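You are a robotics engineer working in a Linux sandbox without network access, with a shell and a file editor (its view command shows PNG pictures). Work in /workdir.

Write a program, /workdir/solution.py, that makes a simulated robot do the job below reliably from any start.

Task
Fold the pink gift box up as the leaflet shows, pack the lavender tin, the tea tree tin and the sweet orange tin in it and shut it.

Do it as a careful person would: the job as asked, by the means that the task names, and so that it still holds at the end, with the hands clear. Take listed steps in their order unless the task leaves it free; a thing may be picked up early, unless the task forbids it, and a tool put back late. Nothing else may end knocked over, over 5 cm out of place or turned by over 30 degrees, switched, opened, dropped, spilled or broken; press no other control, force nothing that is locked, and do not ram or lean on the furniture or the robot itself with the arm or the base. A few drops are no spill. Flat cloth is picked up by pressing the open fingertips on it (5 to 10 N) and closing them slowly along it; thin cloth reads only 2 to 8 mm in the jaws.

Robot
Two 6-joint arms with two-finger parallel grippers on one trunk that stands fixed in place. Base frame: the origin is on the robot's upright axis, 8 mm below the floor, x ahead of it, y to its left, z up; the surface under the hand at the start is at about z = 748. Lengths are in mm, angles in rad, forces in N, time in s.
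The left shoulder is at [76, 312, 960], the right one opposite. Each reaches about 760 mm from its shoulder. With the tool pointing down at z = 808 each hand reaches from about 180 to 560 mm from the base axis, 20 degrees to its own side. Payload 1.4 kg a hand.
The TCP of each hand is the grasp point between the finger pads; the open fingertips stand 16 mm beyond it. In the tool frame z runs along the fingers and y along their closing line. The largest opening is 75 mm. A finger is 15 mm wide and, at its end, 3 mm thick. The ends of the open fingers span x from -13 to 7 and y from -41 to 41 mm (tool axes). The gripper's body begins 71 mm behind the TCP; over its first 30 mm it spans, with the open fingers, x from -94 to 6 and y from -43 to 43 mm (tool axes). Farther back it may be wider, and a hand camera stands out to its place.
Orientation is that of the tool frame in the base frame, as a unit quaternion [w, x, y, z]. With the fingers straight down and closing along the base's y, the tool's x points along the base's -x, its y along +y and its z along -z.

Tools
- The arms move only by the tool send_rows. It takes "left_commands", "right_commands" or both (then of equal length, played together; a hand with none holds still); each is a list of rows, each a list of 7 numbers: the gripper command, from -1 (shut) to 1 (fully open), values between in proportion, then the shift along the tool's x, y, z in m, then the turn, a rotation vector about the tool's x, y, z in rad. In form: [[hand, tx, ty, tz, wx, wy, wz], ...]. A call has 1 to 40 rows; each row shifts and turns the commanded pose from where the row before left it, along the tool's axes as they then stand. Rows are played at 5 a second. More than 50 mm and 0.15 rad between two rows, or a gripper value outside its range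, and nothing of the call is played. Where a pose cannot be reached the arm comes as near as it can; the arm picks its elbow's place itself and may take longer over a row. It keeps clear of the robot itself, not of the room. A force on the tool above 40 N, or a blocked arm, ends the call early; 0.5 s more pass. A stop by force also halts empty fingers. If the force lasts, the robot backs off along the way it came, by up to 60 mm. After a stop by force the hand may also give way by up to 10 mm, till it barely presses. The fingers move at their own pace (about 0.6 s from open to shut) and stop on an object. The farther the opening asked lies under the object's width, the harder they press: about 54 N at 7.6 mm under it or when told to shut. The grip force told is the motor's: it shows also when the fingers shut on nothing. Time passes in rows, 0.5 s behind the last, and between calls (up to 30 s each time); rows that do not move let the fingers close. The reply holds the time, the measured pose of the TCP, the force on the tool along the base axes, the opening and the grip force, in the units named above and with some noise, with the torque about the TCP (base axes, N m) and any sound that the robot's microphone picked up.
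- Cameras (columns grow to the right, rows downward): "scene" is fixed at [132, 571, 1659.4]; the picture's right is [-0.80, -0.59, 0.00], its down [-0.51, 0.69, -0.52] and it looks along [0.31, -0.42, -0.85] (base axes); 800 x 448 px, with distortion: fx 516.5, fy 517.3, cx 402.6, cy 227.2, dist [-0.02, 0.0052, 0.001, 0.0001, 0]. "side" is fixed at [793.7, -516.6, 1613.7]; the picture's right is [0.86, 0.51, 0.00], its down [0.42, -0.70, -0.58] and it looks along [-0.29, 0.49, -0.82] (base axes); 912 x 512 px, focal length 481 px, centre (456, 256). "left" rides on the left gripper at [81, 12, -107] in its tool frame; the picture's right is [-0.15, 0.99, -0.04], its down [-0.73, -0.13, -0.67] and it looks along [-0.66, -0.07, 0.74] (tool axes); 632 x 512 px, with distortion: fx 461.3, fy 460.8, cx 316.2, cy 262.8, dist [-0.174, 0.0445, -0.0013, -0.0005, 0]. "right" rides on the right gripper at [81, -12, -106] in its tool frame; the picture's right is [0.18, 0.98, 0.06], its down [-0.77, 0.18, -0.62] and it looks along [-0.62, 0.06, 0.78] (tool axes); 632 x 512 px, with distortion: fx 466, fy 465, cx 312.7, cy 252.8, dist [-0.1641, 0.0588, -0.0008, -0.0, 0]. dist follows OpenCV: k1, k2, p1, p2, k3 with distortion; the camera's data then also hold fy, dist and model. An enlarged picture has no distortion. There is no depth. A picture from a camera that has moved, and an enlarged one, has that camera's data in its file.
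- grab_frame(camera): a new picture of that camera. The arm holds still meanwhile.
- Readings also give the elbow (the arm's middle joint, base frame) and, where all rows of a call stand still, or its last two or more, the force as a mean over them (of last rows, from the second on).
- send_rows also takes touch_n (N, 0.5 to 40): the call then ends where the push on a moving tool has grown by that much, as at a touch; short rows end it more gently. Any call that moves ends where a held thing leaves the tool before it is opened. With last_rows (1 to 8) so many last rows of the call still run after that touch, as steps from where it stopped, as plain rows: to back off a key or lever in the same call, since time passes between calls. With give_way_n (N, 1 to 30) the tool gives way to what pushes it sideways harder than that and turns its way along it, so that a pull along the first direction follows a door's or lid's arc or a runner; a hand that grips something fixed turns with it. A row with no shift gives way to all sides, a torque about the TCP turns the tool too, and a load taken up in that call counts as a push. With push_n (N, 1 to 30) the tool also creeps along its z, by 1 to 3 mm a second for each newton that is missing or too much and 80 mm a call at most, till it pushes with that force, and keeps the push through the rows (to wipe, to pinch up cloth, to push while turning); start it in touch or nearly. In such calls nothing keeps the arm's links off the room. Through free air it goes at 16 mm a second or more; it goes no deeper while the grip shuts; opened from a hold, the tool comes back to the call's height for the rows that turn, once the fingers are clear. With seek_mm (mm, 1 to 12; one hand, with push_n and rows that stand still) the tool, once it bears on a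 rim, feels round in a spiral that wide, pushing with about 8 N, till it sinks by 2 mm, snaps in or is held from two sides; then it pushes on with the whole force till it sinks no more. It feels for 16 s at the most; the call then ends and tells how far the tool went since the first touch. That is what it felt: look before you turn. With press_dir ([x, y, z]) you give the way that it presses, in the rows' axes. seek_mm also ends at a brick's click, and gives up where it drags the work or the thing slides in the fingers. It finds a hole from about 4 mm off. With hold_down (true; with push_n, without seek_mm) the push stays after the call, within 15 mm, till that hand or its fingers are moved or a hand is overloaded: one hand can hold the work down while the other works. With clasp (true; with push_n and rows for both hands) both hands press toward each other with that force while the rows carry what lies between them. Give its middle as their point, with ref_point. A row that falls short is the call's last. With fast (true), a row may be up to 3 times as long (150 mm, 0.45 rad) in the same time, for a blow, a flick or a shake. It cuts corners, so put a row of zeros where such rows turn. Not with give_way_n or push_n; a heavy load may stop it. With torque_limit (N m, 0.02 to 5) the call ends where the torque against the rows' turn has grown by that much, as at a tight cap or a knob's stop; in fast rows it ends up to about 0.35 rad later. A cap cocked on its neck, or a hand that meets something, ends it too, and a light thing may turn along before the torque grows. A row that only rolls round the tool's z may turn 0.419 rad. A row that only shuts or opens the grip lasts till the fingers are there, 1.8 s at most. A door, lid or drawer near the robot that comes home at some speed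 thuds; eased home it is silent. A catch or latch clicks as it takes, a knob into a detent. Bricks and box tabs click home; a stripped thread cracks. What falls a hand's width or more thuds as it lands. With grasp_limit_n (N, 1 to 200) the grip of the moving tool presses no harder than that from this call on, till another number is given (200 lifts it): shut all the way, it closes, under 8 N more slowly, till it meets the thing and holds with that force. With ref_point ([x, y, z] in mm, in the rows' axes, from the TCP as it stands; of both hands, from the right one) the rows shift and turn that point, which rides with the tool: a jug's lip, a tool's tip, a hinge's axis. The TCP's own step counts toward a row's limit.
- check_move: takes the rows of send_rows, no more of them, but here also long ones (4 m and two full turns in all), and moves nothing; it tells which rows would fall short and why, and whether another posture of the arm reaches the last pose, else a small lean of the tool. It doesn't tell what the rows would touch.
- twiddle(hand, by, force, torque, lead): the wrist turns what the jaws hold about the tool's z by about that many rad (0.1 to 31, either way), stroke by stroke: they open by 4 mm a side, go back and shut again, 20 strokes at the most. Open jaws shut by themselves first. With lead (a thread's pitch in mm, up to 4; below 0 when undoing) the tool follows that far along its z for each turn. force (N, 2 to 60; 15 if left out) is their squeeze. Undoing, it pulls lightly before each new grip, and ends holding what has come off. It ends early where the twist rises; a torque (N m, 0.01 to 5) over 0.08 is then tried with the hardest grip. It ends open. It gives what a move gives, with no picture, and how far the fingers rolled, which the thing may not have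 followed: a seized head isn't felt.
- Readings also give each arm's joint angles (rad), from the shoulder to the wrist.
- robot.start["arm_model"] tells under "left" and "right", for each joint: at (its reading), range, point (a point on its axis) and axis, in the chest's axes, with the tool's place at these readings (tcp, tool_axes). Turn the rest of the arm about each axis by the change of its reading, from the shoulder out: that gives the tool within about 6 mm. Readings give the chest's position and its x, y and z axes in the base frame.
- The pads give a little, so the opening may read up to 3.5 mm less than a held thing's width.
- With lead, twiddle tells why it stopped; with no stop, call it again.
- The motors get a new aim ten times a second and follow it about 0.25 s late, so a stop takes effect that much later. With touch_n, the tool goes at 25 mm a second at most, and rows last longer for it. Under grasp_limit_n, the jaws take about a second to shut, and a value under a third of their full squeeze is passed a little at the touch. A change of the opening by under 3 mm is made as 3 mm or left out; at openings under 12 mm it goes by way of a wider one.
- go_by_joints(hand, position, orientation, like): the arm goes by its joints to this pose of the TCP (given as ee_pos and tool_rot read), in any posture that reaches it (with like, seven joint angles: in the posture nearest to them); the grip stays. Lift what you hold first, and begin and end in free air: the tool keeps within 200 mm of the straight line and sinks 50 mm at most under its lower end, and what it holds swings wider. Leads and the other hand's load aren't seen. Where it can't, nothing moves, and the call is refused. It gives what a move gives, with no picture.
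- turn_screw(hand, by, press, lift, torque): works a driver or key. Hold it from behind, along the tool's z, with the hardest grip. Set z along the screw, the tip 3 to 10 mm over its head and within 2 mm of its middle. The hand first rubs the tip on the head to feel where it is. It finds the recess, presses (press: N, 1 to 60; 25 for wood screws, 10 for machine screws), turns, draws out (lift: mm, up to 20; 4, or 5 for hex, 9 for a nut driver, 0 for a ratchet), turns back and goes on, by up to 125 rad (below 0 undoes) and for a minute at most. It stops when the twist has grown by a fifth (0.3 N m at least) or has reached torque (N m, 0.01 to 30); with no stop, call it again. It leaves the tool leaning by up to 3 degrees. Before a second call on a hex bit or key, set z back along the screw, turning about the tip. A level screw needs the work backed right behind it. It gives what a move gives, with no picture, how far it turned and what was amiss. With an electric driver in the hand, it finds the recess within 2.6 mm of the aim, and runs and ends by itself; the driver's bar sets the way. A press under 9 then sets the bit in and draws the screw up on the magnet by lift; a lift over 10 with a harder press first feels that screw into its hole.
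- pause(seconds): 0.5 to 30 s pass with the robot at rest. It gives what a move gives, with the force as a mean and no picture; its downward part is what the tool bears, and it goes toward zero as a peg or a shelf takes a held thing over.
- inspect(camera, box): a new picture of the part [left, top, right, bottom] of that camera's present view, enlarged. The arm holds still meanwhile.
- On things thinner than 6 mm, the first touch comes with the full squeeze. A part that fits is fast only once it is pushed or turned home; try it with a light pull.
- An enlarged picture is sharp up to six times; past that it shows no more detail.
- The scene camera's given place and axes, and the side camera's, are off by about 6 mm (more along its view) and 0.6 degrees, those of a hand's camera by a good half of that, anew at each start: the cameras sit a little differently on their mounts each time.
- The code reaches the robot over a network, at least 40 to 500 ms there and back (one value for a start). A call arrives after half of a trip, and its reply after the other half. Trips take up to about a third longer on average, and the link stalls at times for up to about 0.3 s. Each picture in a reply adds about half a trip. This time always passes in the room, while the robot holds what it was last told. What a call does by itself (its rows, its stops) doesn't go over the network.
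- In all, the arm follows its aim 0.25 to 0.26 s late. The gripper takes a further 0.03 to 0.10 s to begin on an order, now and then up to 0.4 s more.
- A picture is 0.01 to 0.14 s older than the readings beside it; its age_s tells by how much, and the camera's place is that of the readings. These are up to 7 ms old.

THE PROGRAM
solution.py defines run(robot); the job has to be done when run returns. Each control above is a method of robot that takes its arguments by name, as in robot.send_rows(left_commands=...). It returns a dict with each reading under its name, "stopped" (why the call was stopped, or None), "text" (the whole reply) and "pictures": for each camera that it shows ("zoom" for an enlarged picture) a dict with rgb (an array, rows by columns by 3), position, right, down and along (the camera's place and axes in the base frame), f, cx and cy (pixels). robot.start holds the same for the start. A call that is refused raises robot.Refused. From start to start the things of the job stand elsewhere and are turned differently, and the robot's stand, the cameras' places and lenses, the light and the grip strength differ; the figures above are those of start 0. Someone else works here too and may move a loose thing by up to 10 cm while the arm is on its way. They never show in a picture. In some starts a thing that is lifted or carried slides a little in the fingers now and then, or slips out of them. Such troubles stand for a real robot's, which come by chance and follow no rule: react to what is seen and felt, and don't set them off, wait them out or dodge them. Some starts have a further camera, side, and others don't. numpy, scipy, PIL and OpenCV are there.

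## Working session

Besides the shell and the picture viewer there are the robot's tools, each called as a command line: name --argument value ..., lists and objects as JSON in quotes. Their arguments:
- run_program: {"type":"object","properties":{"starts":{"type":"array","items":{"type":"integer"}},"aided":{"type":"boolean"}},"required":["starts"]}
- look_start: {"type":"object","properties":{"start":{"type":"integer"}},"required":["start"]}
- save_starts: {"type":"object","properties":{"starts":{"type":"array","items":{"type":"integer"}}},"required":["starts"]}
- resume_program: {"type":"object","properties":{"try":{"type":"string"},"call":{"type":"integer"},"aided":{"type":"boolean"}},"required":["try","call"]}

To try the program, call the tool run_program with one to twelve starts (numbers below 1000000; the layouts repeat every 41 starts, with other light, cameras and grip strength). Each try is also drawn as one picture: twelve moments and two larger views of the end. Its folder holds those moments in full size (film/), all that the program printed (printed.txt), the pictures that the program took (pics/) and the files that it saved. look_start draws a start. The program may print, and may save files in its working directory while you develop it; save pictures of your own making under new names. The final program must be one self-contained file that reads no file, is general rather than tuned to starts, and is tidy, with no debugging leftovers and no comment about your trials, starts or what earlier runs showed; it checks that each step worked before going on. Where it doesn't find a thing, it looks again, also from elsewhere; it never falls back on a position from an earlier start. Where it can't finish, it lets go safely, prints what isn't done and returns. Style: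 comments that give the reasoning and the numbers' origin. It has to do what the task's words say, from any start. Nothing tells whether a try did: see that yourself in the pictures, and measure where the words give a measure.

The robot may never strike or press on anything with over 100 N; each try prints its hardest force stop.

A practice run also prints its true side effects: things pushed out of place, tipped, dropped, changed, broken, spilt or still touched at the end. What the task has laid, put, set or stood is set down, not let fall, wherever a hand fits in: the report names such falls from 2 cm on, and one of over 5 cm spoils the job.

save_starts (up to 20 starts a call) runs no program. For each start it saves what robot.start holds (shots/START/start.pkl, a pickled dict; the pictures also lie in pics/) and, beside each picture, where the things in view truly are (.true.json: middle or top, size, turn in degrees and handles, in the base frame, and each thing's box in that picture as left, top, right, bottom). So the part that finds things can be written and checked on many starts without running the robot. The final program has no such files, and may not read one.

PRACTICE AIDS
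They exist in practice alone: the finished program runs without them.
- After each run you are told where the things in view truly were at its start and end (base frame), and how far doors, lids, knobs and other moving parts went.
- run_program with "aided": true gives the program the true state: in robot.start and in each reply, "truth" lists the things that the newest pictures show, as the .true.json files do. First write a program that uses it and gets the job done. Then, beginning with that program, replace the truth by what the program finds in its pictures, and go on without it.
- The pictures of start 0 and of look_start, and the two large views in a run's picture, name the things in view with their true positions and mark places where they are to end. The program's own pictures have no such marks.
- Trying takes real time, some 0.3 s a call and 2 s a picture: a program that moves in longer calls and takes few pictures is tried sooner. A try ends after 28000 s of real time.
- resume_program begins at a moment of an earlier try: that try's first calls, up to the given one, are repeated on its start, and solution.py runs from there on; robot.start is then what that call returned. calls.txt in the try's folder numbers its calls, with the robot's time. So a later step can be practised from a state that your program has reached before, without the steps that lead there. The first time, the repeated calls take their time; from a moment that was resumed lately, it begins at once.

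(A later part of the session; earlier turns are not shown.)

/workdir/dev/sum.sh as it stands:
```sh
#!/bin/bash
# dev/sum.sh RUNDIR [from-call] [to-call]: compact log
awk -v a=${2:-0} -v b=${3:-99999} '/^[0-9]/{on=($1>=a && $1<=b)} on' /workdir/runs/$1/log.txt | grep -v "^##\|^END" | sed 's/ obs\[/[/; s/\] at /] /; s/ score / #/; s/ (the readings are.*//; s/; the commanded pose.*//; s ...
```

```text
truly, at the end (base frame, mm): pink gift box middle [385.0, -179.0, 736.0], turned 174.0 degrees; lavender tin middle [440.0, -186.0, 746.0], turned 96.0 degrees; pink gift box inside top [385.0, -181.0, 737.0], turned 174.0 degrees; tea tree tin middle [329.0, -178.0, 746.0], turned 104.0 degrees; sweet orange tin middle [385.0, -181.0, 746.0], turned 31.0 degrees; pink gift box right back ear middle [310.0, -230.0, 760.0], turned to 89.4 degrees (shut 90.0, open 0.0); pink gift box back wall middle [379.0, -241.0, 760.0], turned to 87.3 degrees (shut 90.0, open 0.0); pink gift box lid middle [385.0, -186.0, 784.0], turned to 92.7 degrees (shut 90.0, open 0.0); pink gift box left back ear middle [448.0, -245.0, 760.0], turned to 89.4 degrees (shut 90.0, open 0.0); pink gift box right lid wing middle [294.0, -174.0, 766.0], turned to 90.4 degrees (shut 90.0, open 0.0); pink gift box right side middle [290.0, -169.0, 760.0], turned to 90.2 degrees (shut 90.0, open 0.0); pink gift box left lid wing middle [477.0, -193.0, 766.0], turned to 88.6 degrees (shut 90.0, open 0.0); pink gift box wall top middle [392.0, -121.0, 784.0], turned to 87.0 degrees (shut 90.0, open 0.0); pink gift box left side middle [481.0, -189.0, 760.0], turned to 90.1 degrees (shut 90.0, open 0.0); pink gift box lid flap middle [391.0, -129.0, 764.0], turned to 86.9 degrees (shut 90.0, open 0.0);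 pink gift box inner wall middle [391.0, -125.0, 761.0], turned to 92.1 degrees (shut 90.0, open 0.0)
truly, parts that move: pink gift box front wall turns from 90 (shut) to 0 (open) degrees: -0 at the start, -2.1 to 91.5 on the way, 89.4 at the end; pink gift box left side turns from 90 (shut) to 0 (open) degrees: 0 at the start, 0 to 155 on the way, 90.1 at the end; pink gift box wall top turns from 90 (shut) to 0 (open) degrees: -0 at the start, -0.1 to 97.4 on the way, 87 at the end; pink gift box back wall turns from 90 (shut) to 0 (open) degrees: -0 at the start, -1.8 to 90.6 on the way, 87.3 at the end; pink gift box left front ear turns from 90 (shut) to 0 (open) degrees: -0 at the start, -52.6 to 135.3 on the way, 89.6 at the end; pink gift box inner wall turns from 90 (shut) to 0 (open) degrees: -0 at the start, -0 to 110.1 on the way, 92.1 at the end; pink gift box left back ear turns from 90 (shut) to 0 (open) degrees: 0 at the start, -53 to 137.5 on the way, 89.4 at the end; pink gift box right side turns from 90 (shut) to 0 (open) degrees: 0 at the start, 0 to 155.3 on the way, 90.2 at the end

start 17: the program ran to its end; ended at 3367 s after 1683 calls; force stops 1, the hardest at 40 N; side effects: none; picture: runs/099_start17/film.png
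truly, at the start (base frame, mm): pink gift box middle [326.0, -320.0, 746.0], turned 171.0 degrees; lavender tin middle [373.0, 65.0, 758.0], turned 163.0 degrees; pink gift box inside top [325.0, -321.0, 748.0], turned 171.0 degrees; tea tree tin middle [367.0, 0.0, 758.0], turned -166.0 degrees; sweet orange tin middle [325.0, -93.0, 758.0], turned 43.0 degrees; tin tray middle [357.0, 8.0, 750.0], turned -14.0 degrees; pink gift box back wall middle [312.0, -404.0, 746.0], turned to -0.0 degrees (shut 90.0, open 0.0); pink gift box right side middle [207.0, -300.0, 746.0], turned to 0.0 degrees (shut 90.0, open 0.0); pink gift box right back ear middle [193.0, -384.0, 746.0], turned to 0.0 degrees (shut 90.0, open 0.0); pink gift box front wall middle [340.0, -235.0, 746.0], turned to -0.0 degrees (shut 90.0, open 0.0); pink gift box right front ear middle [221.0, -214.0, 746.0], turned to -0.0 degrees (shut 90.0, open 0.0); pink gift box wall top middle [344.0, -208.0, 746.0], turned to -0.0 degrees (shut 90.0, open 0.0); pink gift box lid middle [299.0, -484.0, 746.0], turned to -0.0 degrees (shut 90.0, open 0.0); pink gift box left side middle [445.0, -339.0, 746.0], turned to 0.0 degrees (shut 90.0, open 0.0); pink gift box inner wall middle [348.0, -182.0, 746.0], turned to -0.0 degrees (shut 90.0, open 0.0); pink gift box right lid wing middle [190.0, -469.0, 746.0], turned to 0.0 degrees (shut 90.0, open 0.0)
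truly, at the end (base frame, mm): pink gift box middle [388.0, -233.0, 746.0], turned 167.0 degrees; lavender tin middle [440.0, -251.0, 756.0], turned 87.0 degrees; pink gift box inside top [388.0, -234.0, 748.0], turned 167.0 degrees; tea tree tin middle [331.0, -225.0, 756.0], turned -125.0 degrees; sweet orange tin middle [385.0, -239.0, 756.0], turned -35.0 degrees; pink gift box right back ear middle [307.0, -273.0, 770.0], turned to 89.4 degrees (shut 90.0, open 0.0); pink gift box back wall middle [374.0, -294.0, 771.0], turned to 87.1 degrees (shut 90.0, open 0.0); pink gift box lid middle [386.0, -240.0, 797.0], turned to 89.9 degrees (shut 90.0, open 0.0); pink gift box left back ear middle [442.0, -306.0, 771.0], turned to 89.4 degrees (shut 90.0, open 0.0); pink gift box right lid wing middle [298.0, -215.0, 780.0], turned to 89.5 degrees (shut 90.0, open 0.0); pink gift box right side middle [294.0, -210.0, 771.0], turned to 90.1 degrees (shut 90.0, open 0.0); pink gift box left lid wing middle [477.0, -258.0, 780.0], turned to 90.3 degrees (shut 90.0, open 0.0); pink gift box wall top middle [402.0, -176.0, 794.0], turned to 91.4 degrees (shut 90.0, open 0.0); pink gift box lid flap middle [400.0, -184.0, 781.0], turned to 89.2 degrees (shut 90.0, open 0.0); pink gift box left side middle [482.0, -255.0, 771.0], turned to 89.7 degrees (shut 90.0, open 0.0); pink gift box inner wall middle [401.0, -179.0, 771.0], turned to 87.8 degrees (shut 90.0, open 0.0)
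truly, parts that move: pink gift box back wall turns from 90 (shut) to 0 (open) degrees: -0 at the start, -0.4 to 90.6 on the way, 87.1 at the end; pink gift box right side turns from 90 (shut) to 0 (open) degrees: 0 at the start, 0 to 159.8 on the way, 90.1 at the end; pink gift box right back ear turns from 90 (shut) to 0 (open) degrees: 0 at the start, -69.1 to 158.2 on the way, 89.4 at the end; pink gift box front wall turns from 90 (shut) to 0 (open) degrees: -0 at the start, -3 to 91.4 on the way, 89.4 at the end; pink gift box right front ear turns from 90 (shut) to 0 (open) degrees: -0 at the start, -68.7 to 136.4 on the way, 89.6 at the end; pink gift box wall top turns from 90 (shut) to 0 (open) degrees: -0 at the start, -0.1 to 98 on the way, 91.4 at the end; pink gift box lid turns from 90 (shut) to 0 (open) degrees: -0 at the start, -0.1 to 91.1 on the way, 89.9 at the end; pink gift box left side turns from 90 (shut) to 0 (open) degrees: 0 at the start, 0 to 152.5 on the way, 89.7 at the end
Backing off: stopped in row 16 (right hand): the force on the tool passed its limit at 40 N (the readings are from after the stop); the commanded pose is now the measured one

start 10: the program ran to its end; ended at 2288 s after 1326 calls; force stops 0; side effects: none; picture: runs/099_start10/film.png
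truly, at the start (base frame, mm): pink gift box middle [368.0, -157.0, 736.0], turned 180.0 degrees; lavender tin middle [528.0, 209.0, 748.0], turned 75.0 degrees; pink gift box inside top [368.0, -159.0, 737.0], turned 180.0 degrees; tea tree tin middle [413.0, 94.0, 748.0], turned -90.0 degrees; sweet orange tin middle [462.0, 143.0, 748.0], turned 144.0 degrees; pink gift box right side middle [247.0, -157.0, 736.0], turned to 0.0 degrees (shut 90.0, open 0.0); pink gift box right front ear middle [247.0, -69.0, 736.0], turned to -0.0 degrees (shut 90.0, open 0.0); pink gift box right back ear middle [247.0, -242.0, 736.0], turned to 0.0 degrees (shut 90.0, open 0.0); pink gift box front wall middle [368.0, -71.0, 736.0], turned to -0.0 degrees (shut 90.0, open 0.0); pink gift box back wall middle [367.0, -243.0, 736.0], turned to -0.0 degrees (shut 90.0, open 0.0); pink gift box wall top middle [368.0, -44.0, 736.0], turned to -0.0 degrees (shut 90.0, open 0.0); pink gift box inner wall middle [368.0, -17.0, 736.0], turned to -0.0 degrees (shut 90.0, open 0.0); pink gift box right lid wing middle [258.0, -326.0, 736.0], turned to 0.0 degrees (shut 90.0, open 0.0); pink gift box lid middle [367.0, -323.0, 736.0], turned to -0.0 degrees (shut 90.0, open 0.0); pink gift box left side middle [488.0, -157.0, 736.0], turned to 0.0 degrees (shut 90.0, open 0.0); pink gift box left front ear middle [488.0, -70.0, 736.0], turned to -0.0 degrees (shut 90.0, open 0.0)
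truly, at the end (base frame, mm): pink gift box middle [355.0, -121.0, 736.0], turned 178.0 degrees; lavender tin middle [415.0, -126.0, 746.0], turned 31.0 degrees; pink gift box inside top [355.0, -122.0, 737.0], turned 178.0 degrees; tea tree tin middle [298.0, -121.0, 746.0], turned 14.0 degrees; sweet orange tin middle [355.0, -125.0, 746.0], turned 110.0 degrees; pink gift box back wall middle [352.0, -183.0, 760.0], turned to 87.4 degrees (shut 90.0, open 0.0); pink gift box right back ear middle [283.0, -176.0, 760.0], turned to 89.4 degrees (shut 90.0, open 0.0); pink gift box left back ear middle [422.0, -182.0, 760.0], turned to 89.4 degrees (shut 90.0, open 0.0); pink gift box lid middle [355.0, -128.0, 784.0], turned to 92.9 degrees (shut 90.0, open 0.0); pink gift box right lid wing middle [263.0, -121.0, 766.0], turned to 89.9 degrees (shut 90.0, open 0.0); pink gift box right side middle [258.0, -117.0, 760.0], turned to 90.2 degrees (shut 90.0, open 0.0); pink gift box left lid wing middle [446.0, -128.0, 766.0], turned to 91.6 degrees (shut 90.0, open 0.0); pink gift box left side middle [451.0, -124.0, 760.0], turned to 90.3 degrees (shut 90.0, open 0.0); tin tray middle [473.0, 160.0, 740.0], turned -51.0 degrees; pink gift box wall top middle [357.0, -62.0, 784.0], turned to 87.6 degrees (shut 90.0, open 0.0); pink gift box lid flap middle [357.0, -70.0, 764.0], turned to 86.7 degrees (shut 90.0, open 0.0)
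truly, parts that move: pink gift box right side turns from 90 (shut) to 0 (open) degrees: 0 at the start, 0 to 157.4 on the way, 90.2 at the end; pink gift box right front ear turns from 90 (shut) to 0 (open) degrees: -0 at the start, -58.9 to 136.9 on the way, 89.6 at the end; pink gift box right back ear turns from 90 (shut) to 0 (open) degrees: 0 at the start, -59.2 to 147.3 on the way, 89.4 at the end; pink gift box front wall turns from 90 (shut) to 0 (open) degrees: -0 at the start, -2.6 to 90.9 on the way, 89.4 at the end; pink gift box back wall turns from 90 (shut) to 0 (open) degrees: -0 at the start, -0.4 to 90.6 on the way, 87.4 at the end; pink gift box wall top turns from 90 (shut) to 0 (open) degrees: -0 at the start, -0 to 98.6 on the way, 87.6 at the end; pink gift box inner wall turns from 90 (shut) to 0 (open) degrees: -0 at the start, -0 to 110 on the way, 91.5 at the end; pink gift box right lid wing turns from 90 (shut) to 0 (open) degrees: 0 at the start, 0 to 154.4 on the way, 89.9 at the end

start 7: the program ran to its end; ended at 1305 s after 815 calls; force stops 0; side effects: none; picture: runs/099_start7/film.png
truly, at the start (base frame, mm): pink gift box middle [390.0, -213.0, 739.0], turned 180.0 degrees; lavender tin middle [417.0, 137.0, 751.0], turned 120.0 degrees; pink gift box inside top [390.0, -215.0, 740.0], turned 180.0 degrees; tea tree tin middle [481.0, 30.0, 751.0], turned -178.0 degrees; sweet orange tin middle [365.0, 187.0, 751.0], turned -170.0 degrees; tin tray middle [421.0, 112.0, 743.0], turned -135.0 degrees; pink gift box right front ear middle [270.0, -125.0, 739.0], turned to -0.0 degrees (shut 90.0, open 0.0); pink gift box right side middle [270.0, -212.0, 739.0], turned to 0.0 degrees (shut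 90.0, open 0.0); pink gift box front wall middle [391.0, -127.0, 739.0], turned to -0.0 degrees (shut 90.0, open 0.0); pink gift box inner wall middle [391.0, -73.0, 739.0], turned to -0.0 degrees (shut 90.0, open 0.0); pink gift box wall top middle [391.0, -100.0, 739.0], turned to -0.0 degrees (shut 90.0, open 0.0); pink gift box right back ear middle [269.0, -297.0, 739.0], turned to 0.0 degrees (shut 90.0, open 0.0); pink gift box back wall middle [390.0, -299.0, 739.0], turned to -0.0 degrees (shut 90.0, open 0.0); pink gift box left front ear middle [511.0, -127.0, 739.0], turned to -0.0 degrees (shut 90.0, open 0.0); pink gift box left side middle [511.0, -214.0, 739.0], turned to 0.0 degrees (shut 90.0, open 0.0); pink gift box right lid wing middle [279.0, -381.0, 739.0], turned to 0.0 degrees (shut 90.0, open 0.0)
truly, at the end (base frame, mm): pink gift box middle [381.0, -210.0, 739.0], turned 179.0 degrees; lavender tin middle [417.0, 137.0, 751.0], turned 120.0 degrees; pink gift box inside top [381.0, -212.0, 741.0], turned 179.0 degrees; tea tree tin middle [481.0, 30.0, 751.0], turned -178.0 degrees; sweet orange tin middle [365.0, 187.0, 751.0], turned -170.0 degrees; pink gift box right back ear middle [273.0, -292.0, 764.0], turned to -23.8 degrees (shut 90.0, open 0.0); pink gift box right lid wing middle [270.0, -378.0, 739.0], turned to 0.1 degrees (shut 90.0, open 0.0); pink gift box lid middle [380.0, -376.0, 739.0], turned to 1.1 degrees (shut 90.0, open 0.0); pink gift box lid flap middle [379.0, -452.0, 739.0], turned to 0.0 degrees (shut 90.0, open 0.0); pink gift box back wall middle [380.0, -296.0, 739.0], turned to -1.5 degrees (shut 90.0, open 0.0); pink gift box right side middle [285.0, -209.0, 763.0], turned to 90.7 degrees (shut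 90.0, open 0.0); pink gift box left back ear middle [485.0, -295.0, 764.0], turned to -16.7 degrees (shut 90.0, open 0.0); pink gift box left lid wing middle [489.0, -380.0, 739.0], turned to 0.1 degrees (shut 90.0, open 0.0); pink gift box left side middle [478.0, -211.0, 763.0], turned to 88.5 degrees (shut 90.0, open 0.0); pink gift box right front ear middle [305.0, -129.0, 762.0], turned to 41.5 degrees (shut 90.0, open 0.0); pink gift box front wall middle [382.0, -124.0, 739.0], turned to 1.0 degrees (shut 90.0, open 0.0)
truly, parts that move: pink gift box right front ear turns from 90 (shut) to 0 (open) degrees: -0 at the start, -53.5 to 77.2 on the way, 41.5 at the end; pink gift box right side turns from 90 (shut) to 0 (open) degrees: 0 at the start, 0 to 155.8 on the way, 90.7 at the end; pink gift box front wall turns from 90 (shut) to 0 (open) degrees: -0 at the start, -0 to 1.4 on the way, 1 at the end; pink gift box inner wall turns from 90 (shut) to 0 (open) degrees: -0 at the start, -0 to -0 on the way, 0 at the end; pink gift box wall top turns from 90 (shut) to 0 (open) degrees: -0 at the start, -0 to -0 on the way, 0 at the end; pink gift box right back ear turns from 90 (shut) to 0 (open) degrees: 0 at the start, -53.9 to 0.3 on the way, -23.8 at the end; pink gift box back wall turns from 90 (shut) to 0 (open) degrees: -0 at the start, -5 to 0.3 on the way, -1.5 at the end; pink gift box left front ear turns from 90 (shut) to 0 (open) degrees: -0 at the start, -42.3 to -0 on the way, -16.4 at the end
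Backing off: 4 tries did not do it
Backing off: 4 tries did not do it
Backing off: 4 tries did not do it

start 5: the program ran to its end; ended at 1907 s after 1215 calls; force stops 0; side effects: none; picture: runs/099_start5/film.png
truly, at the start (base frame, mm): pink gift box middle [435.0, -111.0, 746.0], turned 159.0 degrees; lavender tin middle [526.0, 176.0, 758.0], turned -146.0 degrees; pink gift box inside top [434.0, -113.0, 747.0], turned 159.0 degrees; tea tree tin middle [585.0, 154.0, 758.0], turned 108.0 degrees; sweet orange tin middle [663.0, 108.0, 758.0], turned 118.0 degrees; pink gift box back wall middle [404.0, -191.0, 746.0], turned to -0.0 degrees (shut 90.0, open 0.0); pink gift box right back ear middle [292.0, -148.0, 746.0], turned to 0.0 degrees (shut 90.0, open 0.0); pink gift box lid middle [376.0, -267.0, 746.0], turned to -0.0 degrees (shut 90.0, open 0.0); pink gift box right lid wing middle [272.0, -230.0, 746.0], turned to 0.0 degrees (shut 90.0, open 0.0); pink gift box right side middle [322.0, -68.0, 746.0], turned to -0.0 degrees (shut 90.0, open 0.0); pink gift box lid flap middle [348.0, -338.0, 746.0], turned to 0.0 degrees (shut 90.0, open 0.0); pink gift box left back ear middle [517.0, -234.0, 746.0], turned to 0.0 degrees (shut 90.0, open 0.0); pink gift box left lid wing middle [477.0, -308.0, 746.0], turned to 0.0 degrees (shut 90.0, open 0.0); pink gift box front wall middle [466.0, -31.0, 746.0], turned to -0.0 degrees (shut 90.0, open 0.0); pink gift box right front ear middle [354.0, 13.0, 746.0], turned to -0.0 degrees (shut 90.0, open 0.0); pink gift box left side middle [548.0, -155.0, 746.0], turned to 0.0 degrees (shut 90.0, open 0.0)
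truly, at the end (base frame, mm): pink gift box middle [394.0, -137.0, 746.0], turned 176.0 degrees; lavender tin middle [450.0, -144.0, 756.0], turned -89.0 degrees; pink gift box inside top [394.0, -139.0, 747.0], turned 176.0 degrees; tea tree tin middle [340.0, -136.0, 756.0], turned 171.0 degrees; sweet orange tin middle [397.0, -142.0, 756.0], turned 159.0 degrees; pink gift box right back ear middle [321.0, -191.0, 769.0], turned to 89.4 degrees (shut 90.0, open 0.0); pink gift box back wall middle [389.0, -200.0, 770.0], turned to 87.2 degrees (shut 90.0, open 0.0); pink gift box lid middle [393.0, -145.0, 795.0], turned to 91.1 degrees (shut 90.0, open 0.0); pink gift box left back ear middle [459.0, -200.0, 770.0], turned to 89.4 degrees (shut 90.0, open 0.0); pink gift box right lid wing middle [302.0, -135.0, 778.0], turned to 90.4 degrees (shut 90.0, open 0.0); pink gift box right side middle [298.0, -131.0, 770.0], turned to 90.5 degrees (shut 90.0, open 0.0); pink gift box left lid wing middle [485.0, -148.0, 778.0], turned to 91.4 degrees (shut 90.0, open 0.0); pink gift box left side middle [490.0, -144.0, 770.0], turned to 89.4 degrees (shut 90.0, open 0.0); pink gift box wall top middle [398.0, -79.0, 794.0], turned to 89.7 degrees (shut 90.0, open 0.0); pink gift box lid flap middle [397.0, -87.0, 777.0], turned to 88.3 degrees (shut 90.0, open 0.0); pink gift box right front ear middle [331.0, -74.0, 769.0], turned to 89.6 degrees (shut 90.0, open 0.0)
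truly, parts that move: pink gift box back wall turns from 90 (shut) to 0 (open) degrees: -0 at the start, -0.3 to 90.6 on the way, 87.2 at the end; pink gift box right back ear turns from 90 (shut) to 0 (open) degrees: 0 at the start, -55.1 to 147.5 on the way, 89.4 at the end; pink gift box lid turns from 90 (shut) to 0 (open) degrees: -0 at the start, -0.1 to 91.7 on the way, 91.1 at the end; pink gift box right lid wing turns from 90 (shut) to 0 (open) degrees: 0 at the start, 0 to 155.3 on the way, 90.4 at the end; pink gift box right side turns from 90 (shut) to 0 (open) degrees: -0 at the start, -0 to 155.5 on the way, 90.5 at the end; pink gift box lid flap turns from 90 (shut) to 0 (open) degrees: 0 at the start, 0 to 127.1 on the way, 88.3 at the end; pink gift box left back ear turns from 90 (shut) to 0 (open) degrees: 0 at the start, -28.5 to 139.2 on the way, 89.4 at the end; pink gift box left lid wing turns from 90 (shut) to 0 (open) degrees: 0 at the start, 0 to 156.6 on the way, 91.4 at the end

start 18: the program ran to its end; ended at 2069 s after 1261 calls; force stops 0; side effects: none; picture: runs/099_start18/film.png
truly, at the start (base frame, mm): pink gift box middle [495.0, -85.0, 742.0], turned -155.0 degrees; lavender tin middle [440.0, 213.0, 754.0], turned -11.0 degrees; pink gift box inside top [496.0, -87.0, 743.0], turned -155.0 degrees; tea tree tin middle [414.0, 400.0, 754.0], turned -140.0 degrees; sweet orange tin middle [423.0, 280.0, 754.0], turned -51.0 degrees; tin tray middle [436.0, 301.0, 746.0], turned -164.0 degrees; pink gift box right front ear middle [349.0, -56.0, 742.0], turned to -0.0 degrees (shut 90.0, open 0.0); pink gift box right side middle [385.0, -136.0, 742.0], turned to 0.0 degrees (shut 90.0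, open 0.0); pink gift box wall top middle [448.0, 18.0, 742.0], turned to -0.0 degrees (shut 90.0, open 0.0); pink gift box front wall middle [459.0, -7.0, 742.0], turned to -0.0 degrees (shut 90.0, open 0.0); pink gift box inner wall middle [436.0, 42.0, 742.0], turned to -0.0 degrees (shut 90.0, open 0.0); pink gift box right back ear middle [421.0, -213.0, 742.0], turned to 0.0 degrees (shut 90.0, open 0.0); box leaflet middle [684.0, 363.0, 873.0], turned -94.0 degrees; pink gift box back wall middle [531.0, -163.0, 742.0], turned to -0.0 degrees (shut 90.0, open 0.0); pink gift box right lid wing middle [466.0, -284.0, 742.0], turned to 0.0 degrees (shut 90.0, open 0.0); pink gift box left front ear middle [568.0, 45.0, 742.0], turned to -0.0 degrees (shut 90.0, open 0.0)
truly, at the end (base frame, mm): pink gift box middle [378.0, -101.0, 742.0], turned 180.0 degrees; lavender tin middle [436.0, -104.0, 752.0], turned -76.0 degrees; pink gift box inside top [378.0, -102.0, 743.0], turned 180.0 degrees; tea tree tin middle [322.0, -106.0, 752.0], turned -124.0 degrees; sweet orange tin middle [380.0, -105.0, 752.0], turned 62.0 degrees; tin tray middle [436.0, 301.0, 746.0], turned -164.0 degrees; pink gift box right back ear middle [308.0, -159.0, 766.0], turned to 89.4 degrees (shut 90.0, open 0.0); pink gift box back wall middle [378.0, -164.0, 766.0], turned to 87.2 degrees (shut 90.0, open 0.0); pink gift box lid middle [378.0, -108.0, 792.0], turned to 90.7 degrees (shut 90.0, open 0.0); pink gift box left back ear middle [447.0, -160.0, 766.0], turned to 89.4 degrees (shut 90.0, open 0.0); pink gift box right lid wing middle [286.0, -104.0, 775.0], turned to 91.1 degrees (shut 90.0, open 0.0); pink gift box right side middle [282.0, -100.0, 766.0], turned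 to 90.3 degrees (shut 90.0, open 0.0); pink gift box left lid wing middle [470.0, -105.0, 775.0], turned to 89.2 degrees (shut 90.0, open 0.0); pink gift box left side middle [475.0, -101.0, 766.0], turned to 89.3 degrees (shut 90.0, open 0.0); pink gift box wall top middle [378.0, -42.0, 790.0], turned to 89.2 degrees (shut 90.0, open 0.0); pink gift box lid flap middle [378.0, -51.0, 775.0], turned to 88.6 degrees (shut 90.0, open 0.0)
truly, parts that move: pink gift box right front ear turns from 90 (shut) to 0 (open) degrees: -0 at the start, -40.2 to 138.2 on the way, 89.6 at the end; pink gift box right side turns from 90 (shut) to 0 (open) degrees: 0 at the start, 0 to 151.9 on the way, 90.3 at the end; pink gift box wall top turns from 90 (shut) to 0 (open) degrees: -0 at the start, -0.1 to 98.4 on the way, 89.2 at the end; pink gift box front wall turns from 90 (shut) to 0 (open) degrees: -0 at the start, -2.3 to 90.7 on the way, 89.4 at the end; pink gift box inner wall turns from 90 (shut) to 0 (open) degrees: -0 at the start, -0 to 109.5 on the way, 90 at the end; pink gift box right back ear turns from 90 (shut) to 0 (open) degrees: 0 at the start, -40.7 to 138.1 on the way, 89.4 at the end; pink gift box back wall turns from 90 (shut) to 0 (open) degrees: -0 at the start, -0.3 to 90.5 on the way, 87.2 at the end; pink gift box right lid wing turns from 90 (shut) to 0 (open) degrees: 0 at the start, 0 to 156.3 on the way, 91.1 at the end
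Backing off: the sweet orange tin is not where it was

start 14: the program ran to its end; ended at 2454 s after 1574 calls; force stops 0; side effects: none; picture: runs/099_start14/film.png
truly, at the start (base frame, mm): pink gift box middle [466.0, -81.0, 748.0], turned 174.0 degrees; lavender tin middle [451.0, 225.0, 760.0], turned 103.0 degrees; pink gift box inside top [466.0, -83.0, 750.0], turned 174.0 degrees; tea tree tin middle [495.0, 178.0, 760.0], turned 8.0 degrees; sweet orange tin middle [377.0, 261.0, 760.0], turned 35.0 degrees; tin tray middle [447.0, 236.0, 752.0], turned -128.0 degrees; pink gift box right side middle [346.0, -69.0, 748.0], turned to 0.0 degrees (shut 90.0, open 0.0); pink gift box right front ear middle [354.0, 18.0, 748.0], turned to -0.0 degrees (shut 90.0, open 0.0); pink gift box right back ear middle [337.0, -154.0, 748.0], turned to 0.0 degrees (shut 90.0, open 0.0); pink gift box inner wall middle [479.0, 58.0, 748.0], turned to -0.0 degrees (shut 90.0, open 0.0); pink gift box wall top middle [477.0, 32.0, 748.0], turned to -0.0 degrees (shut 90.0, open 0.0); pink gift box front wall middle [474.0, 4.0, 748.0], turned to -0.0 degrees (shut 90.0, open 0.0); pink gift box right lid wing middle [340.0, -239.0, 748.0], turned to 0.0 degrees (shut 90.0, open 0.0); pink gift box back wall middle [457.0, -166.0, 748.0], turned to -0.0 degrees (shut 90.0, open 0.0); pink gift box lid middle [449.0, -247.0, 748.0], turned to -0.0 degrees (shut 90.0, open 0.0); pink gift box left front ear middle [594.0, -6.0, 748.0], turned to -0.0 degrees (shut 90.0, open 0.0)
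truly, at the end (base frame, mm): pink gift box middle [416.0, -75.0, 748.0], turned 178.0 degrees; lavender tin middle [467.0, -80.0, 758.0], turned -55.0 degrees; pink gift box inside top [416.0, -76.0, 750.0], turned 178.0 degrees; tea tree tin middle [361.0, -76.0, 758.0], turned 108.0 degrees; sweet orange tin middle [417.0, -78.0, 758.0], turned -33.0 degrees; tin tray middle [447.0, 236.0, 752.0], turned -128.0 degrees; pink gift box right back ear middle [344.0, -131.0, 772.0], turned to 89.4 degrees (shut 90.0, open 0.0); pink gift box back wall middle [414.0, -137.0, 772.0], turned to 87.2 degrees (shut 90.0, open 0.0); pink gift box right lid wing middle [323.0, -76.0, 780.0], turned to 88.8 degrees (shut 90.0, open 0.0); pink gift box lid middle [416.0, -82.0, 798.0], turned to 91.3 degrees (shut 90.0, open 0.0); pink gift box left back ear middle [484.0, -135.0, 772.0], turned to 89.4 degrees (shut 90.0, open 0.0); pink gift box right side middle [319.0, -71.0, 772.0], turned to 89.5 degrees (shut 90.0, open 0.0); pink gift box left lid wing middle [508.0, -82.0, 780.0], turned to 90.3 degrees (shut 90.0, open 0.0); pink gift box left side middle [513.0, -78.0, 772.0], turned to 89.4 degrees (shut 90.0, open 0.0); pink gift box wall top middle [418.0, -16.0, 796.0], turned to 88.1 degrees (shut 90.0, open 0.0); pink gift box lid flap middle [418.0, -24.0, 779.0], turned to 88.1 degrees (shut 90.0, open 0.0)
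truly, parts that move: pink gift box right side turns from 90 (shut) to 0 (open) degrees: 0 at the start, -0.1 to 150.4 on the way, 89.5 at the end; pink gift box right front ear turns from 90 (shut) to 0 (open) degrees: -0 at the start, -34.6 to 138.8 on the way, 89.6 at the end; pink gift box right back ear turns from 90 (shut) to 0 (open) degrees: 0 at the start, -35.1 to 138 on the way, 89.4 at the end; pink gift box inner wall turns from 90 (shut) to 0 (open) degrees: -0 at the start, -0 to 109.6 on the way, 91 at the end; pink gift box wall top turns from 90 (shut) to 0 (open) degrees: -0 at the start, -0.1 to 98.7 on the way, 88.1 at the end; pink gift box front wall turns from 90 (shut) to 0 (open) degrees: -0 at the start, -4.4 to 91.2 on the way, 89.4 at the end; pink gift box right lid wing turns from 90 (shut) to 0 (open) degrees: 0 at the start, 0 to 153.6 on the way, 88.8 at the end; pink gift box back wall turns from 90 (shut) to 0 (open) degrees: -0 at the start, -0.4 to 90.6 on the way, 87.2 at the end
Backing off: stopped in row 10 (left hand): the held thing left the tool; the commanded pose is now the measured one

start 52: the program ran to its end; ended at 1983 s after 1204 calls; force stops 0; side effects: none; picture: runs/099_start52/film.png
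truly, at the start (base frame, mm): pink gift box middle [414.0, -34.0, 740.0], turned -159.0 degrees; lavender tin middle [468.0, 307.0, 752.0], turned 25.0 degrees; pink gift box inside top [415.0, -36.0, 742.0], turned -159.0 degrees; tea tree tin middle [520.0, 363.0, 752.0], turned 12.0 degrees; sweet orange tin middle [376.0, 289.0, 752.0], turned 144.0 degrees; pink gift box right front ear middle [270.0, 4.0, 740.0], turned to -0.0 degrees (shut 90.0, open 0.0); pink gift box right side middle [301.0, -78.0, 740.0], turned to -0.0 degrees (shut 90.0, open 0.0); pink gift box front wall middle [383.0, 46.0, 740.0], turned to -0.0 degrees (shut 90.0, open 0.0); pink gift box wall top middle [373.0, 71.0, 740.0], turned to -0.0 degrees (shut 90.0, open 0.0); pink gift box right back ear middle [332.0, -157.0, 740.0], turned to 0.0 degrees (shut 90.0, open 0.0); pink gift box inner wall middle [363.0, 97.0, 740.0], turned to -0.0 degrees (shut 90.0, open 0.0); tin tray middle [452.0, 327.0, 744.0], turned 131.0 degrees; pink gift box back wall middle [445.0, -114.0, 740.0], turned to -0.0 degrees (shut 90.0, open 0.0); pink gift box right lid wing middle [373.0, -231.0, 740.0], turned to 0.0 degrees (shut 90.0, open 0.0); pink gift box left front ear middle [495.0, 91.0, 740.0], turned to -0.0 degrees (shut 90.0, open 0.0); pink gift box left side middle [527.0, 10.0, 740.0], turned to 0.0 degrees (shut 90.0, open 0.0)
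truly, at the end (base frame, mm): pink gift box middle [395.0, -77.0, 740.0], turned 178.0 degrees; lavender tin middle [449.0, -81.0, 750.0], turned 57.0 degrees; pink gift box inside top [395.0, -79.0, 742.0], turned 178.0 degrees; tea tree tin middle [339.0, -80.0, 750.0], turned 86.0 degrees; sweet orange tin middle [393.0, -81.0, 750.0], turned 83.0 degrees; tin tray middle [452.0, 327.0, 744.0], turned 131.0 degrees; pink gift box right back ear middle [324.0, -133.0, 764.0], turned to 89.4 degrees (shut 90.0, open 0.0); pink gift box back wall middle [393.0, -140.0, 764.0], turned to 87.2 degrees (shut 90.0, open 0.0); pink gift box left back ear middle [463.0, -138.0, 765.0], turned to 89.4 degrees (shut 90.0, open 0.0); pink gift box lid middle [395.0, -84.0, 790.0], turned to 90.6 degrees (shut 90.0, open 0.0); pink gift box right lid wing middle [303.0, -78.0, 773.0], turned to 89.8 degrees (shut 90.0, open 0.0); pink gift box right side middle [299.0, -74.0, 764.0], turned to 90.3 degrees (shut 90.0, open 0.0); pink gift box left lid wing middle [486.0, -84.0, 773.0], turned to 91.4 degrees (shut 90.0, open 0.0); pink gift box left side middle [492.0, -81.0, 764.0], turned to 89.3 degrees (shut 90.0, open 0.0); pink gift box wall top middle [397.0, -19.0, 788.0], turned to 88.9 degrees (shut 90.0, open 0.0); pink gift box lid flap middle [397.0, -27.0, 773.0], turned to 88.7 degrees (shut 90.0, open 0.0)
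truly, parts that move: pink gift box right front ear turns from 90 (shut) to 0 (open) degrees: -0 at the start, -65.5 to 137.1 on the way, 89.6 at the end; pink gift box right side turns from 90 (shut) to 0 (open) degrees: -0 at the start, -0 to 158.8 on the way, 90.3 at the end; pink gift box front wall turns from 90 (shut) to 0 (open) degrees: -0 at the start, -3.3 to 91.4 on the way, 89.4 at the end; pink gift box wall top turns from 90 (shut) to 0 (open) degrees: -0 at the start, -0 to 98 on the way, 88.9 at the end; pink gift box right back ear turns from 90 (shut) to 0 (open) degrees: 0 at the start, -65.8 to 156.9 on the way, 89.4 at the end; pink gift box inner wall turns from 90 (shut) to 0 (open) degrees: -0 at the start, -0 to 109.9 on the way, 90.3 at the end; pink gift box back wall turns from 90 (shut) to 0 (open) degrees: -0 at the start, -0.3 to 90.6 on the way, 87.2 at the end; pink gift box right lid wing turns from 90 (shut) to 0 (open) degrees: 0 at the start, 0 to 153.9 on the way, 89.8 at the end

start 54: the program ran to its end; ended at 2285 s after 1324 calls; force stops 0; side effects: none; picture: runs/099_start54/film.png
truly, at the start (base frame, mm): pink gift box middle [339.0, -30.0, 742.0], turned 175.0 degrees; lavender tin middle [376.0, 262.0, 754.0], turned 176.0 degrees; pink gift box inside top [339.0, -32.0, 744.0], turned 175.0 degrees; tea tree tin middle [330.0, 328.0, 754.0], turned -95.0 degrees; sweet orange tin middle [330.0, 430.0, 754.0], turned 76.0 degrees; tin tray middle [355.0, 331.0, 746.0], turned 7.0 degrees; pink gift box right side middle [219.0, -21.0, 742.0], turned to 0.0 degrees (shut 90.0, open 0.0); pink gift box right front ear middle [226.0, 66.0, 742.0], turned to -0.0 degrees (shut 90.0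, open 0.0); pink gift box front wall middle [346.0, 55.0, 742.0], turned to -0.0 degrees (shut 90.0, open 0.0); pink gift box wall top middle [348.0, 82.0, 742.0], turned to -0.0 degrees (shut 90.0, open 0.0); pink gift box right back ear middle [212.0, -106.0, 742.0], turned to 0.0 degrees (shut 90.0, open 0.0); pink gift box back wall middle [332.0, -116.0, 742.0], turned to -0.0 degrees (shut 90.0, open 0.0); pink gift box inner wall middle [350.0, 109.0, 742.0], turned to -0.0 degrees (shut 90.0, open 0.0); pink gift box left side middle [459.0, -40.0, 742.0], turned to 0.0 degrees (shut 90.0, open 0.0); pink gift box right lid wing middle [217.0, -190.0, 742.0], turned to 0.0 degrees (shut 90.0, open 0.0); pink gift box lid middle [326.0, -196.0, 742.0], turned to -0.0 degrees (shut 90.0, open 0.0)
truly, at the end (base frame, mm): pink gift box middle [389.0, -72.0, 742.0], turned 177.0 degrees; lavender tin middle [445.0, -78.0, 752.0], turned -132.0 degrees; pink gift box inside top [389.0, -74.0, 744.0], turned 177.0 degrees; tea tree tin middle [333.0, -74.0, 752.0], turned -95.0 degrees; sweet orange tin middle [386.0, -77.0, 752.0], turned -60.0 degrees; tin tray middle [355.0, 331.0, 746.0], turned 7.0 degrees; pink gift box right back ear middle [317.0, -127.0, 766.0], turned to 89.4 degrees (shut 90.0, open 0.0); pink gift box back wall middle [386.0, -135.0, 767.0], turned to 87.4 degrees (shut 90.0, open 0.0); pink gift box left back ear middle [456.0, -133.0, 766.0], turned to 89.4 degrees (shut 90.0, open 0.0); pink gift box lid middle [388.0, -79.0, 790.0], turned to 92.9 degrees (shut 90.0, open 0.0); pink gift box right lid wing middle [297.0, -72.0, 773.0], turned to 89.8 degrees (shut 90.0, open 0.0); pink gift box right side middle [292.0, -68.0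, 767.0], turned to 89.9 degrees (shut 90.0, open 0.0); box leaflet middle [669.0, 367.0, 874.0], turned -80.0 degrees; pink gift box left lid wing middle [481.0, -81.0, 773.0], turned to 87.8 degrees (shut 90.0, open 0.0); pink gift box left side middle [485.0, -76.0, 767.0], turned to 89.7 degrees (shut 90.0, open 0.0); pink gift box wall top middle [391.0, -13.0, 791.0], turned to 87.2 degrees (shut 90.0, open 0.0)
truly, parts that move: pink gift box right side turns from 90 (shut) to 0 (open) degrees: 0 at the start, 0 to 153.2 on the way, 89.9 at the end; pink gift box right front ear turns from 90 (shut) to 0 (open) degrees: -0 at the start, -52.8 to 137.4 on the way, 89.6 at the end; pink gift box front wall turns from 90 (shut) to 0 (open) degrees: -0 at the start, -2.3 to 91.3 on the way, 89.4 at the end; pink gift box wall top turns from 90 (shut) to 0 (open) degrees: -0 at the start, -0.1 to 96.2 on the way, 87.2 at the end; pink gift box right back ear turns from 90 (shut) to 0 (open) degrees: 0 at the start, -52.8 to 157.1 on the way, 89.4 at the end; pink gift box back wall turns from 90 (shut) to 0 (open) degrees: -0 at the start, -0.3 to 90.6 on the way, 87.4 at the end; pink gift box inner wall turns from 90 (shut) to 0 (open) degrees: -0 at the start, -0 to 110 on the way, 91.9 at the end; pink gift box left side turns from 90 (shut) to 0 (open) degrees: 0 at the start, 0 to 148.8 on the way, 89.7 at the end

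start 49: the program ran to its end; ended at 2132 s after 1310 calls; force stops 0; side effects: none; picture: runs/099_start49/film.png
truly, at the start (base frame, mm): pink gift box middle [405.0, -35.0, 745.0], turned 163.0 degrees; lavender tin middle [367.0, 343.0, 757.0], turned 120.0 degrees; pink gift box inside top [405.0, -37.0, 747.0], turned 163.0 degrees; tea tree tin middle [438.0, 311.0, 757.0], turned 38.0 degrees; sweet orange tin middle [294.0, 413.0, 757.0], turned -165.0 degrees; pink gift box right side middle [290.0, 0.0, 745.0], turned to 0.0 degrees (shut 90.0, open 0.0); pink gift box right front ear middle [316.0, 84.0, 745.0], turned to -0.0 degrees (shut 90.0, open 0.0); pink gift box right back ear middle [265.0, -81.0, 745.0], turned to 0.0 degrees (shut 90.0, open 0.0); pink gift box front wall middle [431.0, 47.0, 745.0], turned to -0.0 degrees (shut 90.0, open 0.0); tin tray middle [385.0, 348.0, 749.0], turned -132.0 degrees; pink gift box wall top middle [439.0, 73.0, 745.0], turned to -0.0 degrees (shut 90.0, open 0.0); pink gift box back wall middle [380.0, -117.0, 745.0], turned to -0.0 degrees (shut 90.0, open 0.0); pink gift box inner wall middle [447.0, 98.0, 745.0], turned to -0.0 degrees (shut 90.0, open 0.0); pink gift box right lid wing middle [251.0, -164.0, 745.0], turned to 0.0 degrees (shut 90.0, open 0.0); pink gift box lid middle [356.0, -194.0, 745.0], turned to -0.0 degrees (shut 90.0, open 0.0); pink gift box left side middle [520.0, -71.0, 745.0], turned to 0.0 degrees (shut 90.0, open 0.0)
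truly, at the end (base frame, mm): pink gift box middle [376.0, -71.0, 745.0], turned 177.0 degrees; lavender tin middle [432.0, -76.0, 755.0], turned 118.0 degrees; pink gift box inside top [376.0, -72.0, 747.0], turned 177.0 degrees; tea tree tin middle [322.0, -74.0, 755.0], turned 116.0 degrees; sweet orange tin middle [374.0, -77.0, 755.0], turned -74.0 degrees; tin tray middle [385.0, 348.0, 749.0], turned -132.0 degrees; pink gift box right back ear middle [304.0, -126.0, 770.0], turned to 89.4 degrees (shut 90.0, open 0.0); pink gift box back wall middle [374.0, -133.0, 769.0], turned to 87.2 degrees (shut 90.0, open 0.0); pink gift box left back ear middle [443.0, -132.0, 770.0], turned to 89.4 degrees (shut 90.0, open 0.0); pink gift box lid middle [376.0, -78.0, 795.0], turned to 90.8 degrees (shut 90.0, open 0.0); pink gift box right lid wing middle [285.0, -70.0, 778.0], turned to 90.8 degrees (shut 90.0, open 0.0); pink gift box right side middle [280.0, -66.0, 769.0], turned to 89.3 degrees (shut 90.0, open 0.0); pink gift box left lid wing middle [468.0, -79.0, 778.0], turned to 91.3 degrees (shut 90.0, open 0.0); pink gift box left side middle [473.0, -75.0, 769.0], turned to 89.3 degrees (shut 90.0, open 0.0); pink gift box wall top middle [379.0, -12.0, 793.0], turned to 87.8 degrees (shut 90.0, open 0.0); pink gift box lid flap middle [379.0, -21.0, 777.0], turned to 88.5 degrees (shut 90.0, open 0.0)
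truly, parts that move: pink gift box right side turns from 90 (shut) to 0 (open) degrees: 0 at the start, 0 to 149.3 on the way, 89.3 at the end; pink gift box right front ear turns from 90 (shut) to 0 (open) degrees: -0 at the start, -38.5 to 137.7 on the way, 89.6 at the end; pink gift box right back ear turns from 90 (shut) to 0 (open) degrees: 0 at the start, -38.5 to 138 on the way, 89.4 at the end; pink gift box front wall turns from 90 (shut) to 0 (open) degrees: -0 at the start, -2.2 to 90.8 on the way, 89.4 at the end; pink gift box wall top turns from 90 (shut) to 0 (open) degrees: -0 at the start, -0.1 to 99 on the way, 87.8 at the end; pink gift box back wall turns from 90 (shut) to 0 (open) degrees: -0 at the start, -0.5 to 90.6 on the way, 87.2 at the end; pink gift box inner wall turns from 90 (shut) to 0 (open) degrees: -0 at the start, -0 to 109.6 on the way, 91.3 at the end; pink gift box right lid wing turns from 90 (shut) to 0 (open) degrees: 0 at the start, 0 to 156.3 on the way, 90.8 at the end
```

```bash
cd /workdir; dev/sum.sh 099_start2 560 1330 | cut -c1-210; dev/sum.sh 099_start7 0 480 | cut -c1-160
```

```text
565 RAISE_PANEL inner 50 0 #16 [16] 395,-208,178 top=0/5^16 inner=14/21^42
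602 CARRY 395,-225,162 () #24 [4] 393,-224,162 top=4 inner=18/21
619 ROLL_FRONT #10 [9] 392,-223,162 front=89 top=77/70^98 inner=103/108 fe-=90^101
733 PRESS_FRONT #22 [9] 392,-224,162 top=90/70 inner=90/107
760 ROLL_FRONT #13 [11] 392,-224,162 front=51 top=90/54 inner=26/66 fe+=96/88 fe-=96/87
822 ROLL_FRONT #12 [11] 393,-223,162 front=89 top=77/70 inner=103/106 fe+=90 fe-=90
898 PRESS_FRONT #22 [9] 393,-223,162 top=90/70 inner=90/105 [4] 393,-223,162
929 CARRY 385,-135,178 () #25 [9] 385,-143,177 front=53 top=50/54 inner=69/64 fe-=90/87
953 RAISE_PANEL w+ 156 0 #13 TROUBLE right hand would fall short: row 3 (row 3: the arm would meet the robot's body; short by 4.0 mm and 0.017 rad; no clear posture reaches the la [20] 384,-143,177 w+=8/0
994 RAISE_PANEL w+ 156 0 #12 [20] 384,-142,177 w+=2/0
1035 RAISE_PANEL w+ 156 1 #12 TROUBLE right hand would fall short: row 3 (row 3: the arm would meet the robot's body; short by 5.0 mm and 0.017 rad; no clear posture reaches the la [20] 384,-142,177
1076 RAISE_PANEL w+ 156 2 #12 [20] 383,-141,178 w+=36^68
1117 RAISE_PANEL w+ 156 2 #16 [11] 384,-142,177 w+=89^154
1149 RAISE_PANEL w- 156 0 #22 [9] 366,-133,173 w-=27^64
1181 RAISE_PANEL w- 156 0 #20 [9] 364,-132,173 w-=91^157
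1213 RAISE_PANEL flap 121 0 #19 [11] 368,-109,173 flap=30^69
1245 RAISE_PANEL flap 121 0 #20 [11] 367,-109,173 flap=73^126 [4] 367,-109,173
1281 CARRY 385,-135,178 () #24 [4] 386,-133,178 front=50
1302 LIFT_BACK #17 [13] 386,-133,178 back=14^24

68 RAISE_PANEL s- 163 0 #22 [9] 383,-216,180 s-=21
100 RAISE_PANEL s- 163 0 #22 [9] 380,-215,180 s-=79^114
132 RAISE_PANEL s- 173 0 #20 [9] 378,-215,179 s-=88^145 fe-=-17 be-=-17
164 RAISE_PANEL s+ 163 0 #11 [9] 383,-215,179 s+=25
196 RAISE_PANEL s+ 163 0 #16 [9] 382,-214,179 s+=81^130
228 RAISE_PANEL s+ 173 0 #19 [11] 380,-213,179 s+=91^145 fe+=-23 be+=-24
262 FOLD_EAR fe+ #15 [11] 379,-212,179 fe+=41
308 FOLD_EAR fe+ #15 [11] 380,-212,179
354 FOLD_EAR fe+ #15 [11] 380,-212,179
398 FOLD_EAR fe+ #15 [9] 380,-213,179 TROUBLE 4 tries did not do it ['work', 'f', 'fold_ears', 'achieve'] [4] 380,-213,179
450 FOLD_EAR fe+ #15 [9] 380,-213,179
```

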